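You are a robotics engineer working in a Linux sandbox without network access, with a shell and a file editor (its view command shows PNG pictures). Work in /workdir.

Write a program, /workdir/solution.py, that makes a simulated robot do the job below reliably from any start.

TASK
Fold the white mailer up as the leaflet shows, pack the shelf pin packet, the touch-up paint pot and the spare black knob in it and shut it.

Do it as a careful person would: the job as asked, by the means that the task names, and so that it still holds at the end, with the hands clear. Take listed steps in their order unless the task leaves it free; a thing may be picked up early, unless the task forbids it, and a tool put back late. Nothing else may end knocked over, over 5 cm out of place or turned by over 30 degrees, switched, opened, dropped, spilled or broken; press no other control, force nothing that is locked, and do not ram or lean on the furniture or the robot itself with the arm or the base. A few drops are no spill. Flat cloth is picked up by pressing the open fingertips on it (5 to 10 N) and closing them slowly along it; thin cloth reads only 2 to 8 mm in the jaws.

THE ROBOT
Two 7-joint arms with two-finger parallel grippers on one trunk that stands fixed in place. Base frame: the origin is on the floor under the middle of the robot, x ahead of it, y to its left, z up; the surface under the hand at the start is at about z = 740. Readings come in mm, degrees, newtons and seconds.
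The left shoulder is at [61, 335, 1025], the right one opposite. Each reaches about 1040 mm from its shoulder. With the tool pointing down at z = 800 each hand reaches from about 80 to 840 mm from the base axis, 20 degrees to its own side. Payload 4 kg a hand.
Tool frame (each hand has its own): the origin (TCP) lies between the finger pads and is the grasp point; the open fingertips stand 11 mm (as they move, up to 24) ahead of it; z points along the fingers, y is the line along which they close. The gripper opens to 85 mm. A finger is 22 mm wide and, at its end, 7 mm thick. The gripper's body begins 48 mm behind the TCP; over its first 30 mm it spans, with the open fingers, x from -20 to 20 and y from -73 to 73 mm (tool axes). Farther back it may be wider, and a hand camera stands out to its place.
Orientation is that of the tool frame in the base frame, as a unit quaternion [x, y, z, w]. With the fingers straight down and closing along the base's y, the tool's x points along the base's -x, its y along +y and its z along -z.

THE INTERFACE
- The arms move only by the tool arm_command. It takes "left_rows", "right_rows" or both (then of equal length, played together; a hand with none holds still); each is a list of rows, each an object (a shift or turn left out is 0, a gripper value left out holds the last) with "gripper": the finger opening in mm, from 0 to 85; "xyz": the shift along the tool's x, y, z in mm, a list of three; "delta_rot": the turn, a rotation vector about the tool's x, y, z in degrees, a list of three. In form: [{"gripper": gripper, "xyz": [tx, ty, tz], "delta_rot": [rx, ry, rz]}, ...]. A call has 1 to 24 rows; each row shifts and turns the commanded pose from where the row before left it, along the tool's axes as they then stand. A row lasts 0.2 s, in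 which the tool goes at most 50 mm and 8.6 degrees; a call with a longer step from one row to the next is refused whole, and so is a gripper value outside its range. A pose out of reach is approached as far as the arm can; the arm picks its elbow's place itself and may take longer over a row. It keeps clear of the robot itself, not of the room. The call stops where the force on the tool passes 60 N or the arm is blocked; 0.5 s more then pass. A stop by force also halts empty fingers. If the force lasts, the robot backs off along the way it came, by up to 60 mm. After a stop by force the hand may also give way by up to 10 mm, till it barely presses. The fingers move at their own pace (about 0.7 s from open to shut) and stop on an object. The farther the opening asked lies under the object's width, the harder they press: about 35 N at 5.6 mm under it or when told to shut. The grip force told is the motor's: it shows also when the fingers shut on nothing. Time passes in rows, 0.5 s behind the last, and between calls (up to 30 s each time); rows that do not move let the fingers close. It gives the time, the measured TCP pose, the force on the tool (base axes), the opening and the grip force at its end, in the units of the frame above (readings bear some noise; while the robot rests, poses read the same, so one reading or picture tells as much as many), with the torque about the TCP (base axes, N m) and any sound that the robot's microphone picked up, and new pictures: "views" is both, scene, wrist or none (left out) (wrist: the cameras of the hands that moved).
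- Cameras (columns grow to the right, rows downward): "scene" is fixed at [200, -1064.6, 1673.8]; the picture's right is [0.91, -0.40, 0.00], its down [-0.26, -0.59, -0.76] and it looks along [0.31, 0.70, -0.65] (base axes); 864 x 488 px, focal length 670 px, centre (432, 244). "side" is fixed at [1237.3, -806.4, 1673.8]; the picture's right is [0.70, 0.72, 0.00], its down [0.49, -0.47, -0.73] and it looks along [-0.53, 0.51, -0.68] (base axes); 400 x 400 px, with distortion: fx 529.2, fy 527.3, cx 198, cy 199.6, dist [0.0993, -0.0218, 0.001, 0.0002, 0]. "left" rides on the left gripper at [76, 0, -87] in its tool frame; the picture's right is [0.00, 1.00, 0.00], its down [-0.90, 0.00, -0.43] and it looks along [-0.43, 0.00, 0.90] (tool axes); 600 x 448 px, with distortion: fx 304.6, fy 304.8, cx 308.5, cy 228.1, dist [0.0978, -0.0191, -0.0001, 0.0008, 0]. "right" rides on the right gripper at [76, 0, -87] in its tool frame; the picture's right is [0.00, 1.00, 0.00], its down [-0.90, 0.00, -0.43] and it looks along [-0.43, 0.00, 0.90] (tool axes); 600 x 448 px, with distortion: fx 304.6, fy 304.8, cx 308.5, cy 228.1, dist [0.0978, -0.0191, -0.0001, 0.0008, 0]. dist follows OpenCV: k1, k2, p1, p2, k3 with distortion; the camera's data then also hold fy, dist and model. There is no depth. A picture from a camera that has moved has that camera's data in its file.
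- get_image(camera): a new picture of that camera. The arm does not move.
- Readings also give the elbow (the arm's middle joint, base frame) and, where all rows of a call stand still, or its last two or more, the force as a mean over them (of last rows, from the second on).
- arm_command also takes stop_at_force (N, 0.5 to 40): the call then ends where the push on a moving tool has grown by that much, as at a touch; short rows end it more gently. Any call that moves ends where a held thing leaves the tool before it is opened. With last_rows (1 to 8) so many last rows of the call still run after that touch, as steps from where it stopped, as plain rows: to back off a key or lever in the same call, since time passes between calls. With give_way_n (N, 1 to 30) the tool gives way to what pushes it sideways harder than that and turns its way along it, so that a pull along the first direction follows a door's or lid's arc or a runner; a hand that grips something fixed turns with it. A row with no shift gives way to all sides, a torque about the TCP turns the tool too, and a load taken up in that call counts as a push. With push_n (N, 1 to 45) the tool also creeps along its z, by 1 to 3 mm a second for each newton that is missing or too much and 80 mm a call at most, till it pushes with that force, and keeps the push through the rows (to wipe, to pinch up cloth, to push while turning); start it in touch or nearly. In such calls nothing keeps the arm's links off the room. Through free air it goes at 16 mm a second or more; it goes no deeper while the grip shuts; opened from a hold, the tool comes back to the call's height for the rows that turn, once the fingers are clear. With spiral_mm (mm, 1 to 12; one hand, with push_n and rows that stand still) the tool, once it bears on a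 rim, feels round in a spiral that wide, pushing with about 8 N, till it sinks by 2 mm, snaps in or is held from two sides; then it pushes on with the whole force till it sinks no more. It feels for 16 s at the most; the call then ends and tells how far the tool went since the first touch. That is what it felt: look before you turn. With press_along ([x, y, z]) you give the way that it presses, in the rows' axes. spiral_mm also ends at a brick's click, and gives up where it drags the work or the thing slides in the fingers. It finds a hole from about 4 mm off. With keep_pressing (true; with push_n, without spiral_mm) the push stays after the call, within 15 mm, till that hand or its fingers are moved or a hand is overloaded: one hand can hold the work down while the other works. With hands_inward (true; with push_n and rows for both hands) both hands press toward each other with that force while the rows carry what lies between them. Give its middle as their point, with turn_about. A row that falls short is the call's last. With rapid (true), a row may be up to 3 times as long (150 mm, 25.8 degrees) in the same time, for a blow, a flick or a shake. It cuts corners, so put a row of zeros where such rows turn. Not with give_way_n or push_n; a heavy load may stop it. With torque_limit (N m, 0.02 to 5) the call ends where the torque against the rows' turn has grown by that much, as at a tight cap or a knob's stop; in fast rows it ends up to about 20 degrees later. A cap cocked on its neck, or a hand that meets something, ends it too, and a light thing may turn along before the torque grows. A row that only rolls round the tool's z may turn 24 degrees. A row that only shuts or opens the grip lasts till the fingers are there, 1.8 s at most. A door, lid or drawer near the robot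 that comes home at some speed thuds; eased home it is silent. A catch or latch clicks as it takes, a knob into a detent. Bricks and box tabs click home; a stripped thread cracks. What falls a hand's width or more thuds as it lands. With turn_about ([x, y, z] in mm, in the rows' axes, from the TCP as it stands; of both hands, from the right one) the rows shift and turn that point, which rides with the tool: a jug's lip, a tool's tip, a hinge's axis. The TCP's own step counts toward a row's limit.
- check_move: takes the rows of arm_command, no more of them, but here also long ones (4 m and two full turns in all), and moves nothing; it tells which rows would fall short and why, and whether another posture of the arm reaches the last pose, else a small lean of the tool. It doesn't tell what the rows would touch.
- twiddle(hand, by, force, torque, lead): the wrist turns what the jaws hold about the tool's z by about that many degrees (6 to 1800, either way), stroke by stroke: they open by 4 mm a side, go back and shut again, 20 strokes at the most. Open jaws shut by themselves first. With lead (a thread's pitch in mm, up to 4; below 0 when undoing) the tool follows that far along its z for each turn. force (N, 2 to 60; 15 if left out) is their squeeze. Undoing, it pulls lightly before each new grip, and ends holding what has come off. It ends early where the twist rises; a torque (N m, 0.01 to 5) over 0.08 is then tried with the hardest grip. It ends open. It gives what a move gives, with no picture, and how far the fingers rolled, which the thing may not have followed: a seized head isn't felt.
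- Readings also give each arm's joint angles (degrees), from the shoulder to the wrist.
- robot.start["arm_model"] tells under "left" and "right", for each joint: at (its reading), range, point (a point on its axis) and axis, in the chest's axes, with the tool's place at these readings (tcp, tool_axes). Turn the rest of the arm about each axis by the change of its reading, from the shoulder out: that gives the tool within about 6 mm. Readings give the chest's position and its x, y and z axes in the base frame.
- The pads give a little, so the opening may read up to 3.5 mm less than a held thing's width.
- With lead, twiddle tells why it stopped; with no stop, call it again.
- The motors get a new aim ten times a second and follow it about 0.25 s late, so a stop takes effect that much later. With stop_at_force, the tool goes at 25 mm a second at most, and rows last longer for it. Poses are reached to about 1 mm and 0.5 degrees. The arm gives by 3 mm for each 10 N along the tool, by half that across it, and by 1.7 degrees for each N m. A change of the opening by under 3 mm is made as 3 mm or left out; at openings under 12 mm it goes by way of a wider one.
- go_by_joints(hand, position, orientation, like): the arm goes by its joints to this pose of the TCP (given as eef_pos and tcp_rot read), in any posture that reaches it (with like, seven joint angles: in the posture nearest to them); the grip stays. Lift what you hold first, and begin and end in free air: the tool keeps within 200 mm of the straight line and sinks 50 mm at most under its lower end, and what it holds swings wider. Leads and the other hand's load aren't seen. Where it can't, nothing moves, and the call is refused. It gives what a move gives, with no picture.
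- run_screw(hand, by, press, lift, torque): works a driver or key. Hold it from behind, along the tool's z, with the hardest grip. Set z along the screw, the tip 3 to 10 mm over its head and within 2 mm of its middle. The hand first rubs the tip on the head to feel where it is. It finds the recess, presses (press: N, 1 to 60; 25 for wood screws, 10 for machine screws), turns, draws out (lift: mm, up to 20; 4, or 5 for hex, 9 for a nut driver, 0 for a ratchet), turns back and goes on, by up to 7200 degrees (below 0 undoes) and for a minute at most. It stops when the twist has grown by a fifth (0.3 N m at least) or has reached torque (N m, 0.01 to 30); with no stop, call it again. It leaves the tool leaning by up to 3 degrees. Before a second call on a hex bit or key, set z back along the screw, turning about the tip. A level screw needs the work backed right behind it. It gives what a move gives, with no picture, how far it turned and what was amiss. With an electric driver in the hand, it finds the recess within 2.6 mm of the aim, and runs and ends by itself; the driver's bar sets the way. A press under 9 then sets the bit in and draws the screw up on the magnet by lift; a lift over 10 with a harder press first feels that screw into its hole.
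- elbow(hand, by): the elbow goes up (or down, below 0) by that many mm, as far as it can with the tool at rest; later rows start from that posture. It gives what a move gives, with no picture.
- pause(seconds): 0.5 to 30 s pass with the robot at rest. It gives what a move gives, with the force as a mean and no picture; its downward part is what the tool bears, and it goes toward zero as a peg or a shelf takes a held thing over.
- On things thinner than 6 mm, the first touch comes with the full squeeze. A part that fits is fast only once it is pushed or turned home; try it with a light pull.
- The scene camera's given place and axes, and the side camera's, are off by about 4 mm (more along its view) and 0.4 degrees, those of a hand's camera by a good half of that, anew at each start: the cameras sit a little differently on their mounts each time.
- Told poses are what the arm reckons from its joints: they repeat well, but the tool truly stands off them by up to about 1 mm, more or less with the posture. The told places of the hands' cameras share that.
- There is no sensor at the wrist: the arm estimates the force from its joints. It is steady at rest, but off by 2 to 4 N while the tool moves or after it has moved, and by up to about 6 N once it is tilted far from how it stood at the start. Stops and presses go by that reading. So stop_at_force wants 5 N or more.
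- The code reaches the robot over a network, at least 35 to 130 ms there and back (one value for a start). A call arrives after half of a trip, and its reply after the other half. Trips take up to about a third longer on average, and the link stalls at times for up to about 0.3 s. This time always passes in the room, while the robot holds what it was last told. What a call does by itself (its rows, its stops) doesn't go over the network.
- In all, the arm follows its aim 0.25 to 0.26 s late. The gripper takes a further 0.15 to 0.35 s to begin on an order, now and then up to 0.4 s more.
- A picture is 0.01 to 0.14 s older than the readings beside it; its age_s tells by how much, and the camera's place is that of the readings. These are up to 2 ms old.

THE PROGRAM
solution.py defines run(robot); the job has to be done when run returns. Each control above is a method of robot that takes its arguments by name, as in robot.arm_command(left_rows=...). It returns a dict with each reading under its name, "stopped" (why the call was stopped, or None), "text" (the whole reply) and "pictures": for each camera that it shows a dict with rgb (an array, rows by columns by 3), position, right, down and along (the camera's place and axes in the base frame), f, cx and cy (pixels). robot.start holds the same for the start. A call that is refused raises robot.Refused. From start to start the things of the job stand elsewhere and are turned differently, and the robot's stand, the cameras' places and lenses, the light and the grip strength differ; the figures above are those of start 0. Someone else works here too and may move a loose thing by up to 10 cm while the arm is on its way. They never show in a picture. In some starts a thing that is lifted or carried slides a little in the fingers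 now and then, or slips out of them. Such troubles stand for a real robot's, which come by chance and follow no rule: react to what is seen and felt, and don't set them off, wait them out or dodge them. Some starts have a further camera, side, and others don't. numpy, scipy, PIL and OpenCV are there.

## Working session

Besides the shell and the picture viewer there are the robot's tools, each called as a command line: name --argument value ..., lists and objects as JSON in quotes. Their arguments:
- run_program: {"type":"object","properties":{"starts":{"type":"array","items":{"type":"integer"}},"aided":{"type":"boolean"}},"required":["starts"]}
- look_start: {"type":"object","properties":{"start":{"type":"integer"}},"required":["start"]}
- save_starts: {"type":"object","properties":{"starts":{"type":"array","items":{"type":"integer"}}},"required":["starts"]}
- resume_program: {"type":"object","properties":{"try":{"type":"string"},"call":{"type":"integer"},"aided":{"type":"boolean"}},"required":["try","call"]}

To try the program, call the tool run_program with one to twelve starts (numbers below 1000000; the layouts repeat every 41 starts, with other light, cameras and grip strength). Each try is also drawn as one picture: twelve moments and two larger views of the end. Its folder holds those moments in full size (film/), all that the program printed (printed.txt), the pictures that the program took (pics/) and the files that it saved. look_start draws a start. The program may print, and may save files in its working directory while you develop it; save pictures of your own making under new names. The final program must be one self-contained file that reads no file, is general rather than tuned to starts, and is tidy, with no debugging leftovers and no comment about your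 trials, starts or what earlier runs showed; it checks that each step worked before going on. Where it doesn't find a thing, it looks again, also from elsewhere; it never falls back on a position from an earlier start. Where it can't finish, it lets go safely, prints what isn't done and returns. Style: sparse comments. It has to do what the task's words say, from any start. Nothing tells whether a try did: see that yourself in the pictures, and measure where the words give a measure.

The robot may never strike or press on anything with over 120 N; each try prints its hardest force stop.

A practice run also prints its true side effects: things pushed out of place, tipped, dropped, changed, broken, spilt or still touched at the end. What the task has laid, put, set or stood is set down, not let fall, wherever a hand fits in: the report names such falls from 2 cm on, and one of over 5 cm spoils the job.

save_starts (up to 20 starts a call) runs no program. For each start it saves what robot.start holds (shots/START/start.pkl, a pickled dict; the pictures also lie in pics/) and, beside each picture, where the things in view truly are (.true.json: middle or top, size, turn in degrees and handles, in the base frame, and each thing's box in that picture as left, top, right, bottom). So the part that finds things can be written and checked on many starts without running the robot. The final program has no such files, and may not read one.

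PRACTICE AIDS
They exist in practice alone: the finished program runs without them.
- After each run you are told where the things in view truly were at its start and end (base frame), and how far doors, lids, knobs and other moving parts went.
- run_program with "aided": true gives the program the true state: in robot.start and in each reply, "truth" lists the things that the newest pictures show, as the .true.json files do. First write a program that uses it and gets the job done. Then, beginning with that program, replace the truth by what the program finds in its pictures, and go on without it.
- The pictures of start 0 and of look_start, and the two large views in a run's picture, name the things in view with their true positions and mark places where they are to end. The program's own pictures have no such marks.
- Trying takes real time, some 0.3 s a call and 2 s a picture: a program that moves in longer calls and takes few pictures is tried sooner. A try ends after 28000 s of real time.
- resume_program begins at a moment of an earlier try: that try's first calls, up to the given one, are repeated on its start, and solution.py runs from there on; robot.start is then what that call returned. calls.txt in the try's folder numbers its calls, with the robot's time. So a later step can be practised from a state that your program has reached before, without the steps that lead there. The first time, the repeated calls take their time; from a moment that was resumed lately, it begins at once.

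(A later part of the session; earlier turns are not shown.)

```bash
cd /workdir && cat src/a_geom.py src/b_arms.py
```

```text
import math
import re
from contextlib import suppress
from functools import partial

import cv2
import numpy as np
from scipy import ndimage, optimize
from scipy.spatial.transform import Rotation

HANDS = ('left', 'right')
EX, EY, UP = np.eye(3)
TABLE = 740


class Failed(Exception):
    pass


class OutOfReach(Failed):
    pass


def vec(*a):
    return np.array(a, float)


def sind(a):
    return np.sin(np.radians(a))


def cosd(a):
    return np.cos(np.radians(a))


def wrap(a):
    return (a + 180) % 360 - 180


def turn(axis, degrees):
    return Rotation.from_rotvec(np.radians(degrees) * np.asarray(axis, float)).as_matrix()


def heading(a):
    return vec(cosd(a), sind(a), 0)


def bearing_of(way):
    return math.degrees(math.atan2(way[1], way[0]))


def aim(camera, toward=0, lean=0):
    """Hand attitude: the bearing of its camera, and a lean of its body toward a bearing."""
    return vec(camera, -lean * sind(toward), lean * cosd(toward))


def matrix(att):
    upright = np.column_stack([heading(att[0]), heading(att[0] - 90), -UP])
    return turn([att[1], att[2], 0], 1) @ upright


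def attitude(R):
    axis = np.cross(UP, -R[:, 2])
    size = np.linalg.norm(axis)
    tilt = axis / max(size, 1e-9) * math.degrees(math.atan2(size, -R[2, 2]))
    x = turn(tilt, -1) @ R[:, 0]
    return vec(bearing_of(x), tilt[0], tilt[1])


def turned(att, *turns):
    R = matrix(att)
    for axis, degrees in turns:
        R = turn(axis, degrees) @ R
    return attitude(R)


TCP = vec(0, 0, 0)
TIP = vec(0, 0, 24)


class Spot:
    """A point of the hand (tool frame) at a place, with an attitude and an opening."""

    def __init__(self, at, att, point=TIP, grip=None):
        self.at, self.att = np.asarray(at, float), np.asarray(att, float)
        self.point, self.grip = np.asarray(point, float), grip

    def moved(self, by, grip=None):
        return Spot(self.at + by, self.att, self.point, self.grip if grip is None else grip)

    def place_of(self, point):
        return self.at + (point - self.point) @ matrix(self.att).T


class Frame:
    """An upright frame on the table."""

    def __init__(self, x, y, z, yaw):
        self.origin, self.yaw = vec(x, y, z), yaw
        self.axes = turn(UP, yaw)

    def out(self, p):
        return np.asarray(p, float) @ self.axes.T + self.origin

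    def into(self, p):
        return (np.asarray(p, float) - self.origin) @ self.axes

    def spot(self, at, att, point=TIP, grip=None):
        tilt = self.axes[:2, :2] @ att[1:]
        return Spot(self.out(at), vec(att[0] + self.yaw, *tilt), point, grip)


SIDE = {'left': 1, 'right': -1}
OTHER = {'left': 'right', 'right': 'left'}
SHOULDER = {hand: vec(61, 335 * side, 1025) for hand, side in SIDE.items()}
REACH = 700
SHUT = 4


def sole(att):
    """How far the lowest corner of the shut fingertips lies under their middle."""
    R = matrix(att)
    return 11 * abs(R[2, 0]) + 9.5 * abs(R[2, 1])


def fingertip(opening):
    """How far the fingertips stand ahead of the TCP."""
    return math.sqrt(57.5 ** 2 - (opening / 2 - 5.7) ** 2) - 33


def stretch(hand, spot):
    """From the shoulder to the wrist."""
    return spot.at + matrix(spot.att) @ (vec(0, 0, -310) - spot.point) - SHOULDER[hand]


def reachable(hand, spot):
    """A spot in free air, drawn toward the shoulder as far as the arm needs."""
    arm = stretch(hand, spot)
    excess = 1 - math.sqrt(max(REACH ** 2 - arm[2] ** 2, 0)) / max(np.hypot(*arm[:2]), 1)
    return spot.moved(-max(excess, 0) * vec(*arm[:2], 0))


def unwound(hand, att):
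    """The same attitude with its roll inside the range of that wrist."""
    least = 135 * SIDE[hand]
    return vec((att[0] - least) % 360 + least, att[1], att[2])


class Arms:
    """Turns spots into rows and keeps track of what each hand was told."""

    def __init__(self, robot):
        self.robot, self.now, self.clicks = robot, robot.start, 0
        self.pos, self.att = {}, {}
        for hand in HANDS:
            self.adopt(hand)

    def measured(self, hand):
        return np.array(self.now[hand + '_eef_pos']), Rotation.from_quat(self.now[hand + '_tcp_rot']).as_matrix()

    def adopt(self, hand):
        self.pos[hand], R = self.measured(hand)
        self.att[hand] = unwound(hand, attitude(R))

    def told(self, hand, point=TIP):
        return self.pos[hand] + matrix(self.att[hand]) @ point

    def where(self, hand, point=TIP):
        p, R = self.measured(hand)
        return p + R @ point

    def force(self, hand):
        return np.array(self.now[hand + '_force'])

    def width(self, hand):
        return self.now[hand + '_gripper_width']

    def twisted(self, hand):
        """Passing near a straight wrist or an upright shoulder can leave the arm wound half round."""
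        return max(abs(angle) for angle in self.now[hand + '_joint angles'][0:5:2]) > 115

    def shifted(self, hand, by, grip=None):
        return Spot(self.pos[hand] + by, self.att[hand], TCP, grip)

    def path(self, hand, spots, step, swing):
        p, att, poses = self.pos[hand], self.att[hand], []
        for s in spots:
            a0, a1, p0 = att, unwound(hand, s.att), p + matrix(att) @ s.point
            angle = abs(a1[0] - a0[0]) + np.linalg.norm(a1[1:] - a0[1:])
            way = np.linalg.norm(s.at - p0) + np.radians(angle) * np.linalg.norm(s.point)
            n = max(1, math.ceil(way / step - 1e-6), math.ceil(angle / swing - 1e-6))
            for t in np.arange(1, n + 1) / n:
                att = a0 + t * (a1 - a0)
                p = p0 + t * (s.at - p0) - matrix(att) @ s.point
                poses.append((p, att, s.grip))
        return poses

    def rows(self, hand, poses):
        p, R, rows = self.pos[hand], matrix(self.att[hand]), []
        for q, att, grip in poses:
            Q = matrix(att)
            rows.append({'xyz': (R.T @ (q - p)).tolist(),
                         'delta_rot': np.degrees(Rotation.from_matrix(R.T @ Q).as_rotvec()).tolist()})
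            if grip is not None:
                rows[-1]['gripper'] = float(grip)
            p, R = q, Q
        return rows

    def move(self, ways, step=40, swing=8, carrying=False, **options):
        """ways: spots by hand. Returns True where a touch that was asked for ended the move."""
        paths = {h: self.path(h, spots, step, swing) for h, spots in ways.items()}
        for _ in range(30):
            if not any(paths.values()):
                return False
            n = min(24, max(map(len, paths.values())))
            parts = {h: (p + p[-1:] * n)[:n] for h, p in paths.items() if p}
            before = {h: (self.pos[h], self.att[h], None) for h in HANDS}
            self.note(self.robot.arm_command(**{h + '_rows': self.rows(h, p) for h, p in parts.items()}, **options))
            text = self.now['text']
            if self.now['stopped']:
                for h in HANDS:
                    self.adopt(h)
                row = re.search(r'stopped in row (\d+).*left the tool', text)
                if not row and 'stop_at_force' in options:
                    return True
                if not row or carrying:
                    raise Failed(self.now['stopped'])
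                # Card that was only being pushed counted as held: go on, with the other hand's press restored.
                for h in HANDS:
                    rest = paths[h][min(int(row[1]), len(paths[h])) - 1:] if paths.get(h) else [before[h]]
                    paths[h] = self.rejoin(h, rest)
                continue
            for h, part in parts.items():
                self.pos[h], self.att[h] = part[-1][:2]
                paths[h] = paths[h][n:]
                if f'{h} hand out of reach' in text:
                    self.adopt(h)
                    if np.linalg.norm(self.pos[h] - part[-1][0]) > 15:
                        raise OutOfReach(f'out of reach of the {h} hand')
                    paths[h] = paths[h] and self.rejoin(h, paths[h])
        raise Failed('a move did not end')

    def rejoin(self, hand, poses):
        p, att, grip = poses[0]
        return self.path(hand, [Spot(p, att, TCP, grip)], 6, 4) + poses[1:]

    def note(self, reply):
        self.now = reply
        self.clicks += sum(sounds.count('click') for sounds in re.findall(r'heard: (.*)', reply['text']))

    def wait(self, seconds):
        self.note(self.robot.pause(seconds=seconds))

    def press(self, hand, force):
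        self.note(self.robot.arm_command(**{hand + '_rows': [{'xyz': [0, 0, 0]}] * 8}, push_n=force))
        self.back_off(hand)

    def back_off(self, *hands):
        """After a press by force the aim lies at an unknown depth, so the hands rise and are read anew."""
        self.move({hand: [self.shifted(hand, 36 * UP)] for hand in hands}, step=6)
        for hand in hands:
            self.adopt(hand)
```

```bash
cd /workdir && cat src/c_view.py src/d_mailer.py
```

```text
CAMERA = vec(76, 0, -87)
BROWN = vec(0.61, 0.47, 0.37)
OWN_HAND = np.array([(268, 250), (340, 250), (358, 322), (425, 325), (600, 430), (600, 448), (0, 448), (0, 430),
                     (185, 325), (250, 322)])


class View:
    """A wrist picture, with its colours scaled so that the table is always the same brown."""

    def __init__(self, hand, picture, arms, error, table):
        self.hand, self.error = hand, error
        self.position = np.array(picture['position'], float)
        self.axes = np.column_stack([picture[k] for k in ('right', 'down', 'along')]).astype(float)
        self.focal = vec(picture['f'], picture.get('fy', picture['f']))
        self.centre = vec(picture['cx'], picture['cy'])
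        self.dist = np.array(picture.get('dist', [0] * 5), float)
        rgb = cv2.GaussianBlur(picture['rgb'].astype(np.float32), (0, 0), 0.7)
        self.seen = self.unhidden(rgb.shape[:2], arms)
        self.rgb = rgb * (BROWN / self.table_colour(rgb)).astype(np.float32)
        self.rate(table)

    def rate(self, table):
        """white is 1 on card and 0 on the table, in shade too. card is 1 for yes, -1 for no and 0 for unknown."""
        r, g, b = np.moveaxis(np.log(self.rgb + 0.02), -1, 0)
        self.white = np.clip(1 - 2.1 * abs(r - b) - 4 * np.maximum(abs(g - 0.48 * r - 0.52 * b) - 0.05, 0), 0, 1)
        lit = np.clip(self.rgb.max(2) / 0.08 - 2, 0, 1)
        self.plain, cluttered = self.seen, 0
        if table:
            ground = self.ground()
            cluttered = np.minimum(table.at(table.cloth, ground), table.at(table.standing, ground) - 20) < 6
            self.plain = self.seen * (table.at(table.inside, ground) > 6) * ~cluttered
        card = np.clip((self.white - np.where(self.plain, 0.38, 0.62)) / 0.15, -1, 1)
        self.card = np.minimum(card, lit * (1 - cluttered)) * self.seen

    def ground(self):
        """Where each pixel's ray meets the plane of the table."""
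        pixels = np.indices(self.seen.shape)[::-1].reshape(2, -1).T
        flat = cv2.undistortPoints(((pixels - self.centre) / self.focal)[:, None], np.eye(3), self.dist)[:, 0]
        rays = np.column_stack([flat, np.ones(len(flat))]) @ self.axes.T
        ends = self.position + rays * (TABLE - self.position[2]) / np.minimum(rays[:, 2:], -0.01)
        return ends.reshape(*self.seen.shape, 3)

    def table_colour(self, rgb):
        pixels = rgb[:320, 100:-100][self.seen[:320, 100:-100] > 0]
        r, g, b = pixels.T
        brown = pixels[(r > 1.18 * g) & (g > 1.12 * b) & (b > 0.4 * r) & (r > 50)]
        if len(brown) < 500:
            return BROWN * max(np.percentile(rgb, 97), 1)
        redness = brown[:, 0] / brown[:, 1]
        return np.median(brown[redness > np.percentile(redness, 85) - 0.08], 0)

    def unhidden(self, size, arms):
        mask = np.ones(size, np.uint8)
        apart = np.sign(OWN_HAND[:, :1] - 304) * (1.2, 0) * max(arms.width(self.hand) - SHUT, 0)
        cv2.fillPoly(mask, [(OWN_HAND + apart).astype(np.int32)], 0)
        other = OTHER[self.hand]
        joints = [arms.where(other, vec(x, 0, z)) for x, z in ((0, 15), (0, -45), (25, -130), (0, -310))]
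        joints.append(arms.now[other + '_elbow'])
        steps = np.linspace(0, 4, 50)
        balls = np.column_stack([np.interp(steps, range(5), c) for c in np.array(joints).T])
        depths = (balls - self.position) @ self.axes[:, 2]
        for uv, depth, radius in zip(self.project(balls), depths, np.interp(steps, range(5), [25, 80, 95, 65, 70])):
            if depth > radius:
                cv2.circle(mask, tuple(int(c) for c in uv), int(self.focal[0] * radius / depth), 0, -1)
        return mask

    def project(self, points, error=None):
        error = self.error[self.hand] if error is None else error
        local = ((np.asarray(points, float) - self.position) @ self.axes - error[:3]) @ turn(error[3:], 1)
        x, y = np.moveaxis(local[..., :2] / np.maximum(local[..., 2:], 1), -1, 0)
        k1, k2, p1, p2, k3 = self.dist
        r2 = np.minimum(x * x + y * y, 2.5)
        k = 1 + r2 * (k1 + r2 * (k2 + r2 * k3))
        x, y = np.clip(x, -3, 3), np.clip(y, -3, 3)
        bent = [x * k + 2 * p1 * x * y + p2 * (r2 + 2 * x * x), y * k + p1 * (r2 + 2 * y * y) + 2 * p2 * x * y]
        return self.centre + self.focal * np.stack(bent, -1)

    def read(self, image, uv):
        uv = np.asarray(uv, np.float32)
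        shaped = uv if uv.ndim == 3 else uv[None]
        out = cv2.remap(image.astype(np.float32), shaped[..., 0], shaped[..., 1], cv2.INTER_LINEAR)
        return out if uv.ndim == 3 else out[0]

    def cover(self, solids):
        """The pixels that these convex solids hide."""
        mask, pixels = np.zeros_like(self.seen), np.round(self.project(np.vstack(solids)) * 16).astype(np.int32)
        for corners in np.split(pixels, np.cumsum([len(solid) for solid in solids[:-1]], dtype=int)):
            cv2.fillConvexPoly(mask, cv2.convexHull(corners), 1, shift=4)
        return mask

    def edges(self, uv, normals, reach):
        """For each point, how far along its normal the white falls most steeply, and by how much."""
        steps = np.arange(-reach - 2, reach + 2.1, 0.5)
        line = uv[:, None] + normals[:, None] * steps[:, None]
        profile = self.read(self.white, line)
        fall = profile[:, :-4] - profile[:, 4:]
        steps, row = steps[2:-2], np.arange(len(uv))
        best = np.argmax((fall * (1 - 0.4 * (steps / reach) ** 2))[:, 2:-2], 1) + 2
        near = best[:, None] + np.arange(-2, 3)
        weight = np.maximum(fall[row[:, None], near] - 0.5 * fall[row, best][:, None], 1e-9)
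        clear = self.read(self.seen, line).min(1) > 0.99
        return (steps[near] * weight).sum(1) / weight.sum(1), fall[row, best] * clear


def whole(*half):
    return list(half) + [(-x, y) for x, y in half[::-1]]


def die_cut():
    """Each panel of the flat mailer: its parent, a point of its crease, the way it points from there, its outline."""
    cut = {'base': (None, (0, 0), (0, 1), whole((88.3, -56.5), (88.3, 56.5))),
           'front': ('base', (0, -56.5), (0, -1), whole((85, -115), (85, -56.5))),
           'back': ('base', (0, 56.5), (0, 1), whole((85, 56.5), (85, 115))),
           'lid': ('back', (0, 115.6), (0, 1), whole((77, 115), (77, 225.2))),
           'tuck': ('lid', (0, 225.2), (0, 1), whole((73, 225.2), (73, 256), (70, 267), (62, 275), (51, 278)))}
    for side in (1, -1):
        def add(name, parent, crease, *outline):
            cut[name] = (parent, (side * crease, 0), (side, 0), [(side * x, y) for x, y in outline])

        add(('outer', side), 'base', 88.3, (88.3, -57.5), (147.4, -57.5), (147.4, 57.5), (88.3, 57.5))
        add(('top', side), ('outer', side), 147.4, (147.4, -53.5), (154.1, -53.5), (154.1, 53.5), (147.4, 53.5))
        add(('inner', side), ('top', side), 154.1, (154.1, -53), (211, -50.5), (211, 50.5), (154.1, 53))
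        add(('wing', side), 'lid', 77, (77, 116), (92, 121), (104, 131), (116, 146), (127, 164), (127, 201), (77, 218))
        for end, wall in ((-1, 'front'), (1, 'back')):
            add(('ear', side, end), wall, 85,
                *[(x, end * y) for x, y in ((85, 59), (137, 59), (137, 97), (112, 111), (85, 112.5))])
    return {name: (parent, vec(*crease, 1.5), np.cross(vec(*way, 0), UP), np.array([(x, y, 1.5) for x, y in outline]))
            for name, (parent, crease, way, outline) in cut.items()}


PANELS = die_cut()
SIDE_WALL = ('outer', 'top', 'inner')
GLARE = 0.9


def rim(corners, spacing=6):
    """Points along an outline, clear of its corners, with the outline's direction at each."""
    points, ways = [], []
    for a, b in zip(corners, np.roll(corners, -1, 0)):
        length = np.linalg.norm(b - a)
        n = int(length / spacing)
        points += [a + (b - a) * (k + 1) / (n + 1) for k in range(n)]
        ways += [(b - a) / length] * n
    return np.array(points), np.array(ways)


RIMS = {name: rim(panel[3]) for name, panel in PANELS.items()}


def panel_poses(frame, folds):
    poses = {None: (frame.axes, frame.origin)}
    for name, (parent, crease, axis, _) in PANELS.items():
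        R, t = poses[parent]
        if folds.get(name):
            bend = turn(axis, folds[name])
            R, t = R @ bend, t + R @ (crease - bend @ crease)
        poses[name] = R, t
    return poses


def slabs(frame, folds):
    poses = panel_poses(frame, folds)
    return [np.vstack([panel[3] + 1.5 * UP, panel[3] - 1.5 * UP]) @ poses[name][0].T + poses[name][1]
            for name, panel in PANELS.items()]


def faces(view, frame, folds):
    """The side of each panel that is turned to the camera. Only that is white; the cut edges are brown."""
    poses, out = panel_poses(frame, folds), {}
    for name, panel in PANELS.items():
        R, t = poses[name]
        up = 1.5 * UP * np.sign((view.position - t - R @ panel[3][0]) @ R[:, 2])
        out[name] = (panel[3] + up) @ R.T + t, up, R, t
    return out


def shape(view, frame, folds):
    return view.cover([face[0] for face in faces(view, frame, folds).values()])


def silhouette(view, frame, folds):
    """Points of the card that bound its picture: by panel, with their pixels and outward normals."""
    cover, points, pixels, normals = shape(view, frame, folds), {}, [], []
    for name, (_, up, R, t) in faces(view, frame, folds).items():
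        middle, ways = RIMS[name]
        centre = view.project((middle + up) @ R.T + t)
        along = view.project((middle + up + ways) @ R.T + t) - centre
        normal = along[:, ::-1] * (1, -1) / np.linalg.norm(along, axis=1, keepdims=True)
        ahead, behind = (view.read(cover, centre + d * normal) for d in (2, -3))
        normal *= np.where(ahead > behind, -1, 1)[:, None]
        outside, inside, beyond = (view.read(cover, centre + d * normal) for d in (2, -3, 5))
        # An upright outer face is lit by the table, and takes on its colour.
        dim = up[2] < 0 and (R @ up)[2] < 0.7
        keep = (inside > 0.95) & (outside + beyond < 0.05) & (np.linalg.norm(along, axis=1) > 0.25) & (not dim)
        points[name] = (middle + up)[keep]
        pixels.append(centre[keep])
        normals.append(normal[keep])
    return points, np.vstack(pixels), np.vstack(normals)


def fit_mailer(views, frame, folds, loose=(), calibrate=False):
    """Fits the outline to edges in the views. Returns the frame, the folds and the share of the outline met."""
    error = views[0].error
    hands = sorted({view.hand for view in views})
    prior = [vec(*frame.origin[:2], frame.yaw), [folds[name] for name in loose], np.full(len(hands), GLARE)]
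    spread = [(50, 50, 20), [4] * len(loose), [0.3] * len(hands)]
    if calibrate:
        prior.append(np.zeros(6 * len(hands)))
        spread.append((1.5, 1.5, 2, 0.2, 0.2, 0.2) * len(hands))
    cuts, prior, spread = np.cumsum([len(p) for p in prior[:3]]), np.concatenate(prior), np.concatenate(spread)

    def unpack(p):
        place, angles, glare, errors = np.split(p, cuts)
        errors = dict(zip(hands, errors.reshape(-1, 6))) if calibrate else error
        angles = {**folds, **dict(zip(loose, angles))}
        return Frame(*place[:2], TABLE, place[2]), angles, dict(zip(hands, glare)), errors

    def misses(p, marks):
        place, angles, glare, errors = unpack(p)
        poses, out = panel_poses(place, angles), []
        for view, points, pixels, normals, good in marks:
            world = np.vstack([q @ poses[name][0].T + poses[name][1] for name, q in points.items()])
            out.append((((view.project(world, errors[view.hand]) - pixels) * normals).sum(1) + glare[view.hand])[good])
        return np.concatenate(out)

    def softened(p, marks, scale):
        miss = misses(p, marks)
        return np.concatenate([np.sign(miss) * scale * np.sqrt(np.log1p((miss / scale) ** 2)), (p - prior) / spread])

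    p = prior
    for reach in (9, 6, 4, 3):
        place, angles, _, errors = unpack(p)
        error.update(errors)
        marks, total = [], 0
        for view in views:
            points, pixels, normals = silhouette(view, place, angles)
            if len(pixels):
                shift, fall = view.edges(pixels, normals, reach)
                plain = view.read(view.plain, pixels + 5 * normals) > 0.99
                marks.append((view, points, pixels + shift[:, None] * normals, normals, plain & (fall > 0.15)))
                total += np.count_nonzero(plain)
        if sum(mark[4].sum() for mark in marks) < 25:
            return frame, folds, 0
        p = optimize.least_squares(softened, p, x_scale=np.minimum(spread, 2), args=(marks, reach / 4), max_nfev=10).x
    place, angles, _, errors = unpack(p)
    error.update(errors)
    return place, angles, np.count_nonzero(abs(misses(p, marks)) < 2) / total


def search_mailer(views, folds, around, radius, yaws):
    """The frame near a place where the low parts of the mailer match the views best."""
    cell, half = 4, 110
    steps = np.arange(-half - radius // cell, half + radius // cell + 1) * cell
    x, y = np.meshgrid(steps, steps)
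    table = np.stack([x, y, 0 * x], -1) + around
    maps = [view.read(view.card, view.project(table)) for view in views]
    best = (-np.inf, None)
    for yaw in yaws:
        solids, score = slabs(Frame(*around, yaw), folds), 0
        for view, seen in zip(views, maps):
            low, high = np.zeros((2, 2 * half + 1, 2 * half + 1), np.uint8)
            for corners in solids:
                rays = corners - view.position
                cast = view.position + rays * ((around[2] - view.position[2]) / rays[:, 2:]) - around
                outline = cv2.convexHull(np.round(cast[:, :2] / cell + half).astype(np.int32))
                cv2.fillConvexPoly(low if corners[:, 2].max() < TABLE + 80 else high, outline, 1)
            ring = cv2.dilate(low, np.ones((9, 9), np.uint8)) * (1 - low) * (1 - cv2.dilate(high, np.ones((7, 7), np.uint8)))
            weights = low / low.sum() - ring / max(ring.sum(), 1)
            score = score + cv2.matchTemplate(seen, weights.astype(np.float32), cv2.TM_CCORR)
        _, top, _, (i, j) = cv2.minMaxLoc(score)
        if top > best[0]:
            best = (top, Frame(*table[j + half, i + half], yaw))
    return best[1]


def gauge(views, frame, folds, names, angles):
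    """The folds with these panels at the angle that matches the views best; where that cannot be seen, unchanged."""
    def score(trial):
        change = abs(trial[names[0]] - folds[names[0]])
        return sum((view.card * shape(view, frame, trial)).sum() for view in views) - 2 * change

    return max([folds] + [{**folds, **dict.fromkeys(names, angle)} for angle in angles], key=score)


def locate_mailer(views, frame, folds, doubtful, radius, swing):
    """The mailer's frame near the one given, its folds, and the share of its outline that the views bear out."""
    locked = [side for side in (1, -1) if folds['inner', side] == 90]
    fixed = [('ear', side, end) for side in locked for end in (1, -1)] + ['front', 'back'] * (len(locked) == 2)
    lean = [] if folds['back'] < 45 else ['lid'] if locked else ['back']
    loose = [name for name in folds if name in lean or folds[name] and name not in fixed and name[0] not in SIDE_WALL]
    seen = folds
    for _ in range(3):
        last, frame = frame, search_mailer(views, seen, frame.origin, radius, frame.yaw + np.arange(-swing, swing + 1, 4))
        seen, radius, swing = folds, 24, 8
        for name in lean:
            seen = gauge(views, frame, seen, [name], folds[name] + np.arange(-15, 16, 3))
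        for names in doubtful:
            seen = gauge(views, frame, seen, names, range(-20 if names[0][0] == 'ear' else 0, 91, 5))
        frame, seen, share = fit_mailer(views, frame, seen, loose)
        if np.linalg.norm(frame.origin - last.origin) < 5:
            break
    return frame, seen, share
```

```bash
cd /workdir && cat src/e_things.py src/f_route.py src/g_bench.py
```

```text
PACKET, POT, KNOB = 'shelf pin packet', 'paint pot', 'black knob'


def rings(*levels):
    return np.array([radius * heading(a) + z * UP for radius, z in levels for a in range(0, 360, 20)])


SOLIDS = {PACKET: np.array([(x, y, z) for x in (-26, 26) for y in (-18, 18) for z in (0, 20)], float),
          POT: rings((17, 0), (18, 30)), KNOB: rings((10, 0), (15, 17), (15, 25))}
RADIUS = {PACKET: 30, POT: 18, KNOB: 15}


def likeness(view, name, hidden):
    """From -1 to 1: yellow for the packet, colourless for the other two."""
    r, g, b = np.moveaxis(view.rgb, -1, 0)
    if name == PACKET:
        like = np.minimum((g - 1.27 * b) / (g + 0.1) / 0.1 - 2, (r - 0.75 * g) / 0.05)
    else:
        like = 3 - (np.maximum(r, g) - b) / (r + b + 0.15) / 0.035
    return np.clip(like, -1, 1) * view.seen * (1 - hidden)


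def match_thing(views, likes, name, frame):
    """Slides the thing to where it covers most of its colour. Returns its frame and how well it fits, up to 1."""
    def tally(place, margin=0):
        solid = Frame(*place[:2], TABLE, place[2]).out(SOLIDS[name])
        covers = [view.cover([solid]) for view in views]
        if margin:
            covers = [cv2.dilate(c, np.ones((margin, margin), np.uint8)) - c for c in covers]
        return sum(cv2.mean(like, c)[0] * cv2.countNonZero(c) for like, c in zip(likes, covers)), covers

    place = vec(*frame.origin[:2], frame.yaw)
    ways = np.diag([1, 1, 3])[:3 if name == PACKET else 2]
    if name == PACKET:
        place = max((vec(*place[:2], yaw) for yaw in range(0, 180, 15)), key=lambda p: tally(p)[0])
    best = tally(place)[0]
    for step in (4, 4, 2, 2, 1, 1, 0.5):
        for trial in np.vstack([ways, -ways]) * step:
            score = tally(place + trial)[0]
            if score > best:
                best, place = score, place + trial
    means = []
    for margin in (0, 9):
        score, covers = tally(place, margin)
        means.append(score / max(sum(cv2.mean(abs(like), c)[0] * cv2.countNonZero(c) for like, c in zip(likes, covers)), 150))
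    return Frame(*place[:2], TABLE, place[2]), (means[0] - means[1]) / 2


def find_things(views, names, mailer, table):
    """The frames of those of the named things that the views show on the table."""
    hidden = [cv2.dilate(view.cover(mailer), np.ones((5, 5), np.uint8)) for view in views]
    found = {}
    for kind in ([n for n in names if n == PACKET], [n for n in names if n != PACKET]):
        if not kind:
            continue
        likes = [likeness(view, kind[0], h) for view, h in zip(views, hidden)]
        seen = sum(view.read(like, view.project(table.cells + 18 * UP)) for view, like in zip(views, likes))
        size = RADIUS[kind[-1]] / table.cell
        score = cv2.GaussianBlur(seen, (0, 0), 0.5 * size) - cv2.GaussianBlur(seen, (0, 0), 1.4 * size)
        score *= (table.inside > 0) & (table.cloth > 0) & (table.standing > 0)
        fits = []
        for k in range(len(kind) + 3):
            _, top, _, (i, j) = cv2.minMaxLoc(score)
            cv2.circle(score, (i, j), int(1.8 * size), 0, -1)
            if top > 0.25:
                fits += [(*match_thing(views, likes, name, Frame(*table.cells[j, i], 0)), name) for name in kind]
        for frame, quality, name in sorted(fits, key=lambda fit: -fit[1]):
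            apart = all(np.linalg.norm(frame.origin - other.origin) > 25 for other in found.values())
            if quality > 0.55 and apart and name not in found:
                found[name] = frame
    return found


class Table:
    """Distance maps of the table top: inward from its rim, and outward from cloth and from what stands on it."""
    cell = 4

    def __init__(self, views, mailer):
        y, x = np.meshgrid(np.arange(-760, 480, self.cell), np.arange(200, 1000, self.cell))
        self.cells = np.stack([x, y, 0 * x + TABLE], -1).astype(float)
        brown, green, card, seen = np.zeros((4, *x.shape))
        for view in views:
            r, g, b = np.moveaxis(view.rgb + 0.01, -1, 0)
            uv = view.project(self.cells)
            bare = view.seen * (1 - view.cover(mailer))
            brown += view.read(bare * (abs(r / g - 1.31) < 0.08) * (abs(g / b - 1.28) < 0.12) * (r > 0.3), uv)
            green += view.read(bare * (g > 1.12 * r) * (g > b), uv)
            card += view.read(view.seen - bare, uv)
            seen += view.read(bare, uv)
        top = self.hull(ndimage.binary_opening(brown > np.maximum(0.5, 0.4 * seen), iterations=3))
        cloth = self.hull(ndimage.binary_opening(ndimage.binary_closing(green > 0.5, iterations=2), iterations=3))
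        self.inside = -self.distance(top)
        self.near = np.percentile([x[column, 0].min() for column in top.T if column.any()], 30)
        beyond = (self.inside < 0) & (x > self.near + 330)
        taken = (self.inside > 0) & (brown < 0.5) & (card < 0.5) & (x > self.near + 330) | beyond
        self.cloth = self.distance(cloth)
        self.standing = self.distance(ndimage.binary_opening(taken & ~cloth, iterations=9))

    @staticmethod
    def hull(mask):
        parts, count = ndimage.label(mask)
        sizes = np.bincount(parts.ravel())
        points = np.argwhere(mask & (sizes[parts] > 250))[:, ::-1]
        out = np.zeros(mask.shape, np.uint8)
        if len(points):
            cv2.fillConvexPoly(out, cv2.convexHull(points.astype(np.int32)), 1)
        return out > 0

    def distance(self, mask):
        if not mask.any():
            return np.full(mask.shape, 1000.0)
        return self.cell * (ndimage.distance_transform_edt(~mask) - ndimage.distance_transform_edt(mask))

    def at(self, field, points):
        index = (np.asarray(points)[..., :2] - self.cells[0, 0, :2]) / self.cell
        return ndimage.map_coordinates(field, np.moveaxis(index, -1, 0), order=1, mode='nearest')


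def patch(x0, x1, y0, y1):
    return np.array([(x, y, 0) for x in (x0, x1) for y in (y0, y1)], float)


class Router:
    """Finds ways for the mailer over the table that keep it off the things, the leaflet and the cloth."""

    def __init__(self, table, things, folds):
        self.table = table
        self.solid = np.clip(20 - table.standing, 0, 30)
        for name, frame in things.items():
            self.solid += np.clip(RADIUS[name] + 16 - np.linalg.norm(table.cells - frame.origin, axis=2), 0, None)
        self.cloth = np.clip(-table.cloth, 0, None) * 0.02
        self.void = np.clip(25 - table.inside, 0, 40) * 0.3
        self.shape = [slab for slab in slabs(Frame(0, 0, 0, 0), folds) if slab[:, 2].min() < 35]

    def load(self, field, shapes, yaw):
        """For each place of the mailer, how much of the field these shapes cover."""
        half = 90
        kernel = np.zeros((2 * half + 1,) * 2, np.float32)
        for corners in shapes:
            cells = (corners @ turn(UP, yaw).T)[:, 1::-1] / self.table.cell + half
            cv2.fillConvexPoly(kernel, cv2.convexHull(np.round(cells).astype(np.int32)), 1)
        return cv2.filter2D(field.astype(np.float32), -1, kernel, borderType=cv2.BORDER_REPLICATE)

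    def passing(self, yaw):
        return self.load(self.solid + self.cloth, self.shape, yaw) + self.load(self.void, [PANELS['base'][3]], yaw)

    def ending(self, yaw, xs, ys, zones):
        """xs and ys: least, best and most. zones: patches the hands need, with weights for things and cloth."""
        cells = self.table.cells
        arm = np.linalg.norm((cells + 85 * EY - SHOULDER['left'])[..., :2], axis=2)
        cost = 2 * self.passing(yaw) + 0.5 * np.clip(arm - (REACH - 20), 0, None) ** 2
        for values, (least, best, most) in zip(np.moveaxis(cells, -1, 0), (xs, ys)):
            cost += 0.002 * (values - best) ** 2 + 0.5 * (values - np.clip(values, least, most)) ** 2
        for zone, solid, cloth in zones:
            cost += self.load(solid * self.solid + cloth * np.clip(8 - self.table.cloth, 0, 20), [zone], yaw)
        return cost

    def gain(self, start, yaw, *wishes):
        """How much better the best place is than the present one."""
        return self.table.at(self.ending(start.yaw, *wishes), start.origin[None])[0] - self.ending(yaw, *wishes).min()

    def way(self, start, yaw, *wishes):
        swing, best = wrap(yaw - start.yaw), (np.inf, None)
        stride = 0.015 * (np.arange(-8, 9) * self.table.cell) ** 2
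        ending = self.ending(yaw, *wishes)
        for swing in [swing] + [swing - 360 * np.sign(swing)] * bool(abs(swing) > 110):
            yaws = start.yaw + swing * np.r_[[0] * 4, np.linspace(0, 1, math.ceil(abs(swing) / 10) + 1), [1] * 4]
            ahead = [ending]
            for a in yaws[-2::-1]:
                least = ndimage.grey_erosion(ahead[0], structure=-stride[:, None])
                ahead.insert(0, ndimage.grey_erosion(least, structure=-stride[None]) + 0.5 * self.passing(a))
            place, frames = start.origin, []
            for a, costs in zip(yaws, ahead):
                costs = costs + 0.015 * np.sum((self.table.cells - place) ** 2, 2)
                last, place = place, self.table.cells[np.unravel_index(costs.argmin(), costs.shape)]
                steps = 1 + int(np.linalg.norm(place - last) / 30)
                frames += [Frame(*between, a) for between in np.linspace(last, place, steps + 1)[1:]]
            total = self.table.at(ahead[0], start.origin[None])[0] + abs(swing)
            if total < best[0]:
                best = (total, frames)
        return best[1]


PARK = {'left': vec(510, 400, 1080), 'right': vec(510, -520, 1080)}
POSTURE = [-19, 16, -45, 86, 11, 82, -26]


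class Bench:
    """What is known of the table, and the moves that find it out."""

    def __init__(self, robot):
        self.robot, self.arms = robot, Arms(robot)
        self.error = {hand: np.zeros(6) for hand in HANDS}
        self.box, self.table, self.things, self.packed = None, None, {}, set()
        self.folds, self.tabs = dict.fromkeys(PANELS, 0), {1: 0, -1: 0}

    def go(self, hand, *spots, **options):
        return self.arms.move({hand: list(spots)}, **options)

    def ease(self, hand, *spots, step=5, swing=8, force=22):
        """A move that should meet no more than the spring of the card."""
        if self.go(hand, *spots, step=step, swing=swing, stop_at_force=force):
            raise Failed('the card is caught')

    def lift(self, hand, by=50):
        self.go(hand, self.arms.shifted(hand, UP * 15), step=5)
        self.go(hand, reachable(hand, self.arms.shifted(hand, UP * by)))

    def mailer(self):
        return slabs(self.box, self.folds)

    def travel(self, ways, again=True):
        """Each hand goes to its spot over the top of everything; an arm that winds up on the way starts afresh."""
        self.settle(*filter(self.arms.twisted, ways))
        clear = max([TABLE + 50] + [slab[:, 2].max() for slab in self.mailer()]) + 45 if self.box else TABLE + 280
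        routes = {}
        for hand, spot in ways.items():
            start, end = self.arms.told(hand), spot.place_of(TIP)
            over = [Spot([*start[:2], max(start[2], clear)], self.arms.att[hand]),
                    Spot([*end[:2], max(end[2], clear)], spot.att, grip=spot.grip)]
            routes[hand] = [reachable(hand, s) for s in over] + [spot]
        try:
            self.arms.move(routes)
            awry = list(filter(self.arms.twisted, ways))
        except OutOfReach:
            if not again:
                raise
            awry = list(ways)
        if awry and again:
            self.settle(*awry)
            self.travel(ways, False)

    def settle(self, *hands):
        """The arms rise and take the elbow-up posture from which each step starts."""
        hands = [hand for hand in hands if np.linalg.norm(self.arms.pos[hand] - PARK[hand]) > 5]
        rise = {hand: TABLE + 320 - self.arms.pos[hand][2] for hand in hands}
        with suppress(OutOfReach):
            self.arms.move({hand: [reachable(hand, self.arms.shifted(hand, UP * rise[hand]))] for hand in hands if rise[hand] > 20})
        waiting = sorted(hands, reverse=True) * 2
        while waiting:
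            hand = waiting.pop(0)
            try:
                self.arms.note(self.robot.go_by_joints(hand=hand, position=PARK[hand].tolist(),
                                                       orientation=[1, 0, 0, 0], like=POSTURE))
                waiting = [h for h in waiting if h != hand]
            except self.robot.Refused:
                with suppress(OutOfReach):
                    self.go(hand, Spot(PARK[hand], self.arms.att[hand], TCP))
            self.arms.adopt(hand)

    def view(self, hand):
        self.arms.wait(0.5)
        return View(hand, self.robot.get_image(camera=hand)['pictures'][hand], self.arms, self.error, self.table)

    def look(self, hand, target, eye, bearings=range(0, 360, 30)):
        """A picture of the target from this far off it, at the bearing that neither cramps nor stretches the arm."""
        def pose(bearing):
            sight = matrix(aim(bearing)) @ vec(-sind(10), 0, cosd(10))
            axis = np.cross(eye, sight) / np.linalg.norm(eye)
            return Spot(target + eye, turned(aim(bearing), (axis, math.degrees(1))), CAMERA, SHUT)

        spot = min(map(pose, bearings), key=lambda s: abs(np.hypot(*stretch(hand, s)[:2]) - 490))
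        self.travel({hand: reachable(hand, spot)})
        return self.view(hand)

    def look_round(self, looks):
        views = []
        for hand, x, y, bearing in looks:
            self.settle(OTHER[hand])
            views.append(self.look(hand, vec(x, y, TABLE), 450 * UP - 80 * heading(bearing), [bearing]))
        return views

    def survey(self):
        """Finds the flat mailer and the things, and trues the hand cameras on the mailer's outline."""
        views = []
        for looks in ([('right', 650, -330, -15), ('right', 560, -200, 85), ('left', 560, -40, -100), ('left', 680, 40, 0)],
                      [('left', 480, 150, 20), ('left', 760, 170, -20), ('right', 480, -250, 30), ('right', 760, -150, 20)]):
            views += self.look_round(looks)
            box = search_mailer(views, {}, vec(560, -150, TABLE), 300, range(0, 360, 4))
            box, _, share = fit_mailer(views, box, {}, calibrate=True)
            if share > 0.7:
                self.box = box
                self.table = Table(views, self.mailer())
                self.things = find_things(views, list(SOLIDS), self.mailer(), self.table)
                if len(self.things) == len(SOLIDS):
                    return
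        if not self.box:
            raise Failed('the mailer was not found')

    def read_mailer(self, views, doubtful, radius=120, swing=40, least=0.65):
        """Updates the mailer's place and its doubtful folds. Returns whether the views bear them out."""
        box, folds, share = locate_mailer(views, self.box, self.folds, doubtful, radius, swing)
        if share > least:
            self.box = box
            self.folds.update({name: min(folds[name], 92) for names in doubtful for name in names})
        return share > least

    def aside(self, hand):
        return Spot([490, self.box.origin[1] + 400 * SIDE[hand], TABLE + 280], aim(0, 90 * SIDE[hand], 10), grip=SHUT)

    def glance(self, hand, x=0, y=-15, height=400, at=None):
        """A picture of the mailer from over this point of it."""
        target = self.box.out([*(at or (x, y)), 0])
        return self.look(hand, target, self.box.out([x, y, height]) - target, [self.box.yaw - 90, self.box.yaw + 90])

    def inspect(self, hand, *doubtful, y=-15, also=None):
        """Finds the mailer anew, from other sides too where one look is not enough. Returns the view from over it."""
        if np.linalg.norm((self.arms.pos[OTHER[hand]] - self.box.origin)[:2]) < 380:
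            self.travel({OTHER[hand]: self.aside(OTHER[hand])})
        for _ in range(3):
            expected, views = self.box, [self.glance(hand, 0, y)] + [self.glance(hand, *eye, at=(0, 0)) for eye in also or []]
            if not self.read_mailer(views, doubtful):
                views += [self.glance(hand, x, y, 470) for x, y in ((-110, -40), (110, 40))]
                if not self.read_mailer(views, doubtful, 240, 88, 0.45):
                    raise Failed('the mailer was not found again')
            if np.linalg.norm(self.box.origin - expected.origin) < 40:
                break
        return views[0]
```

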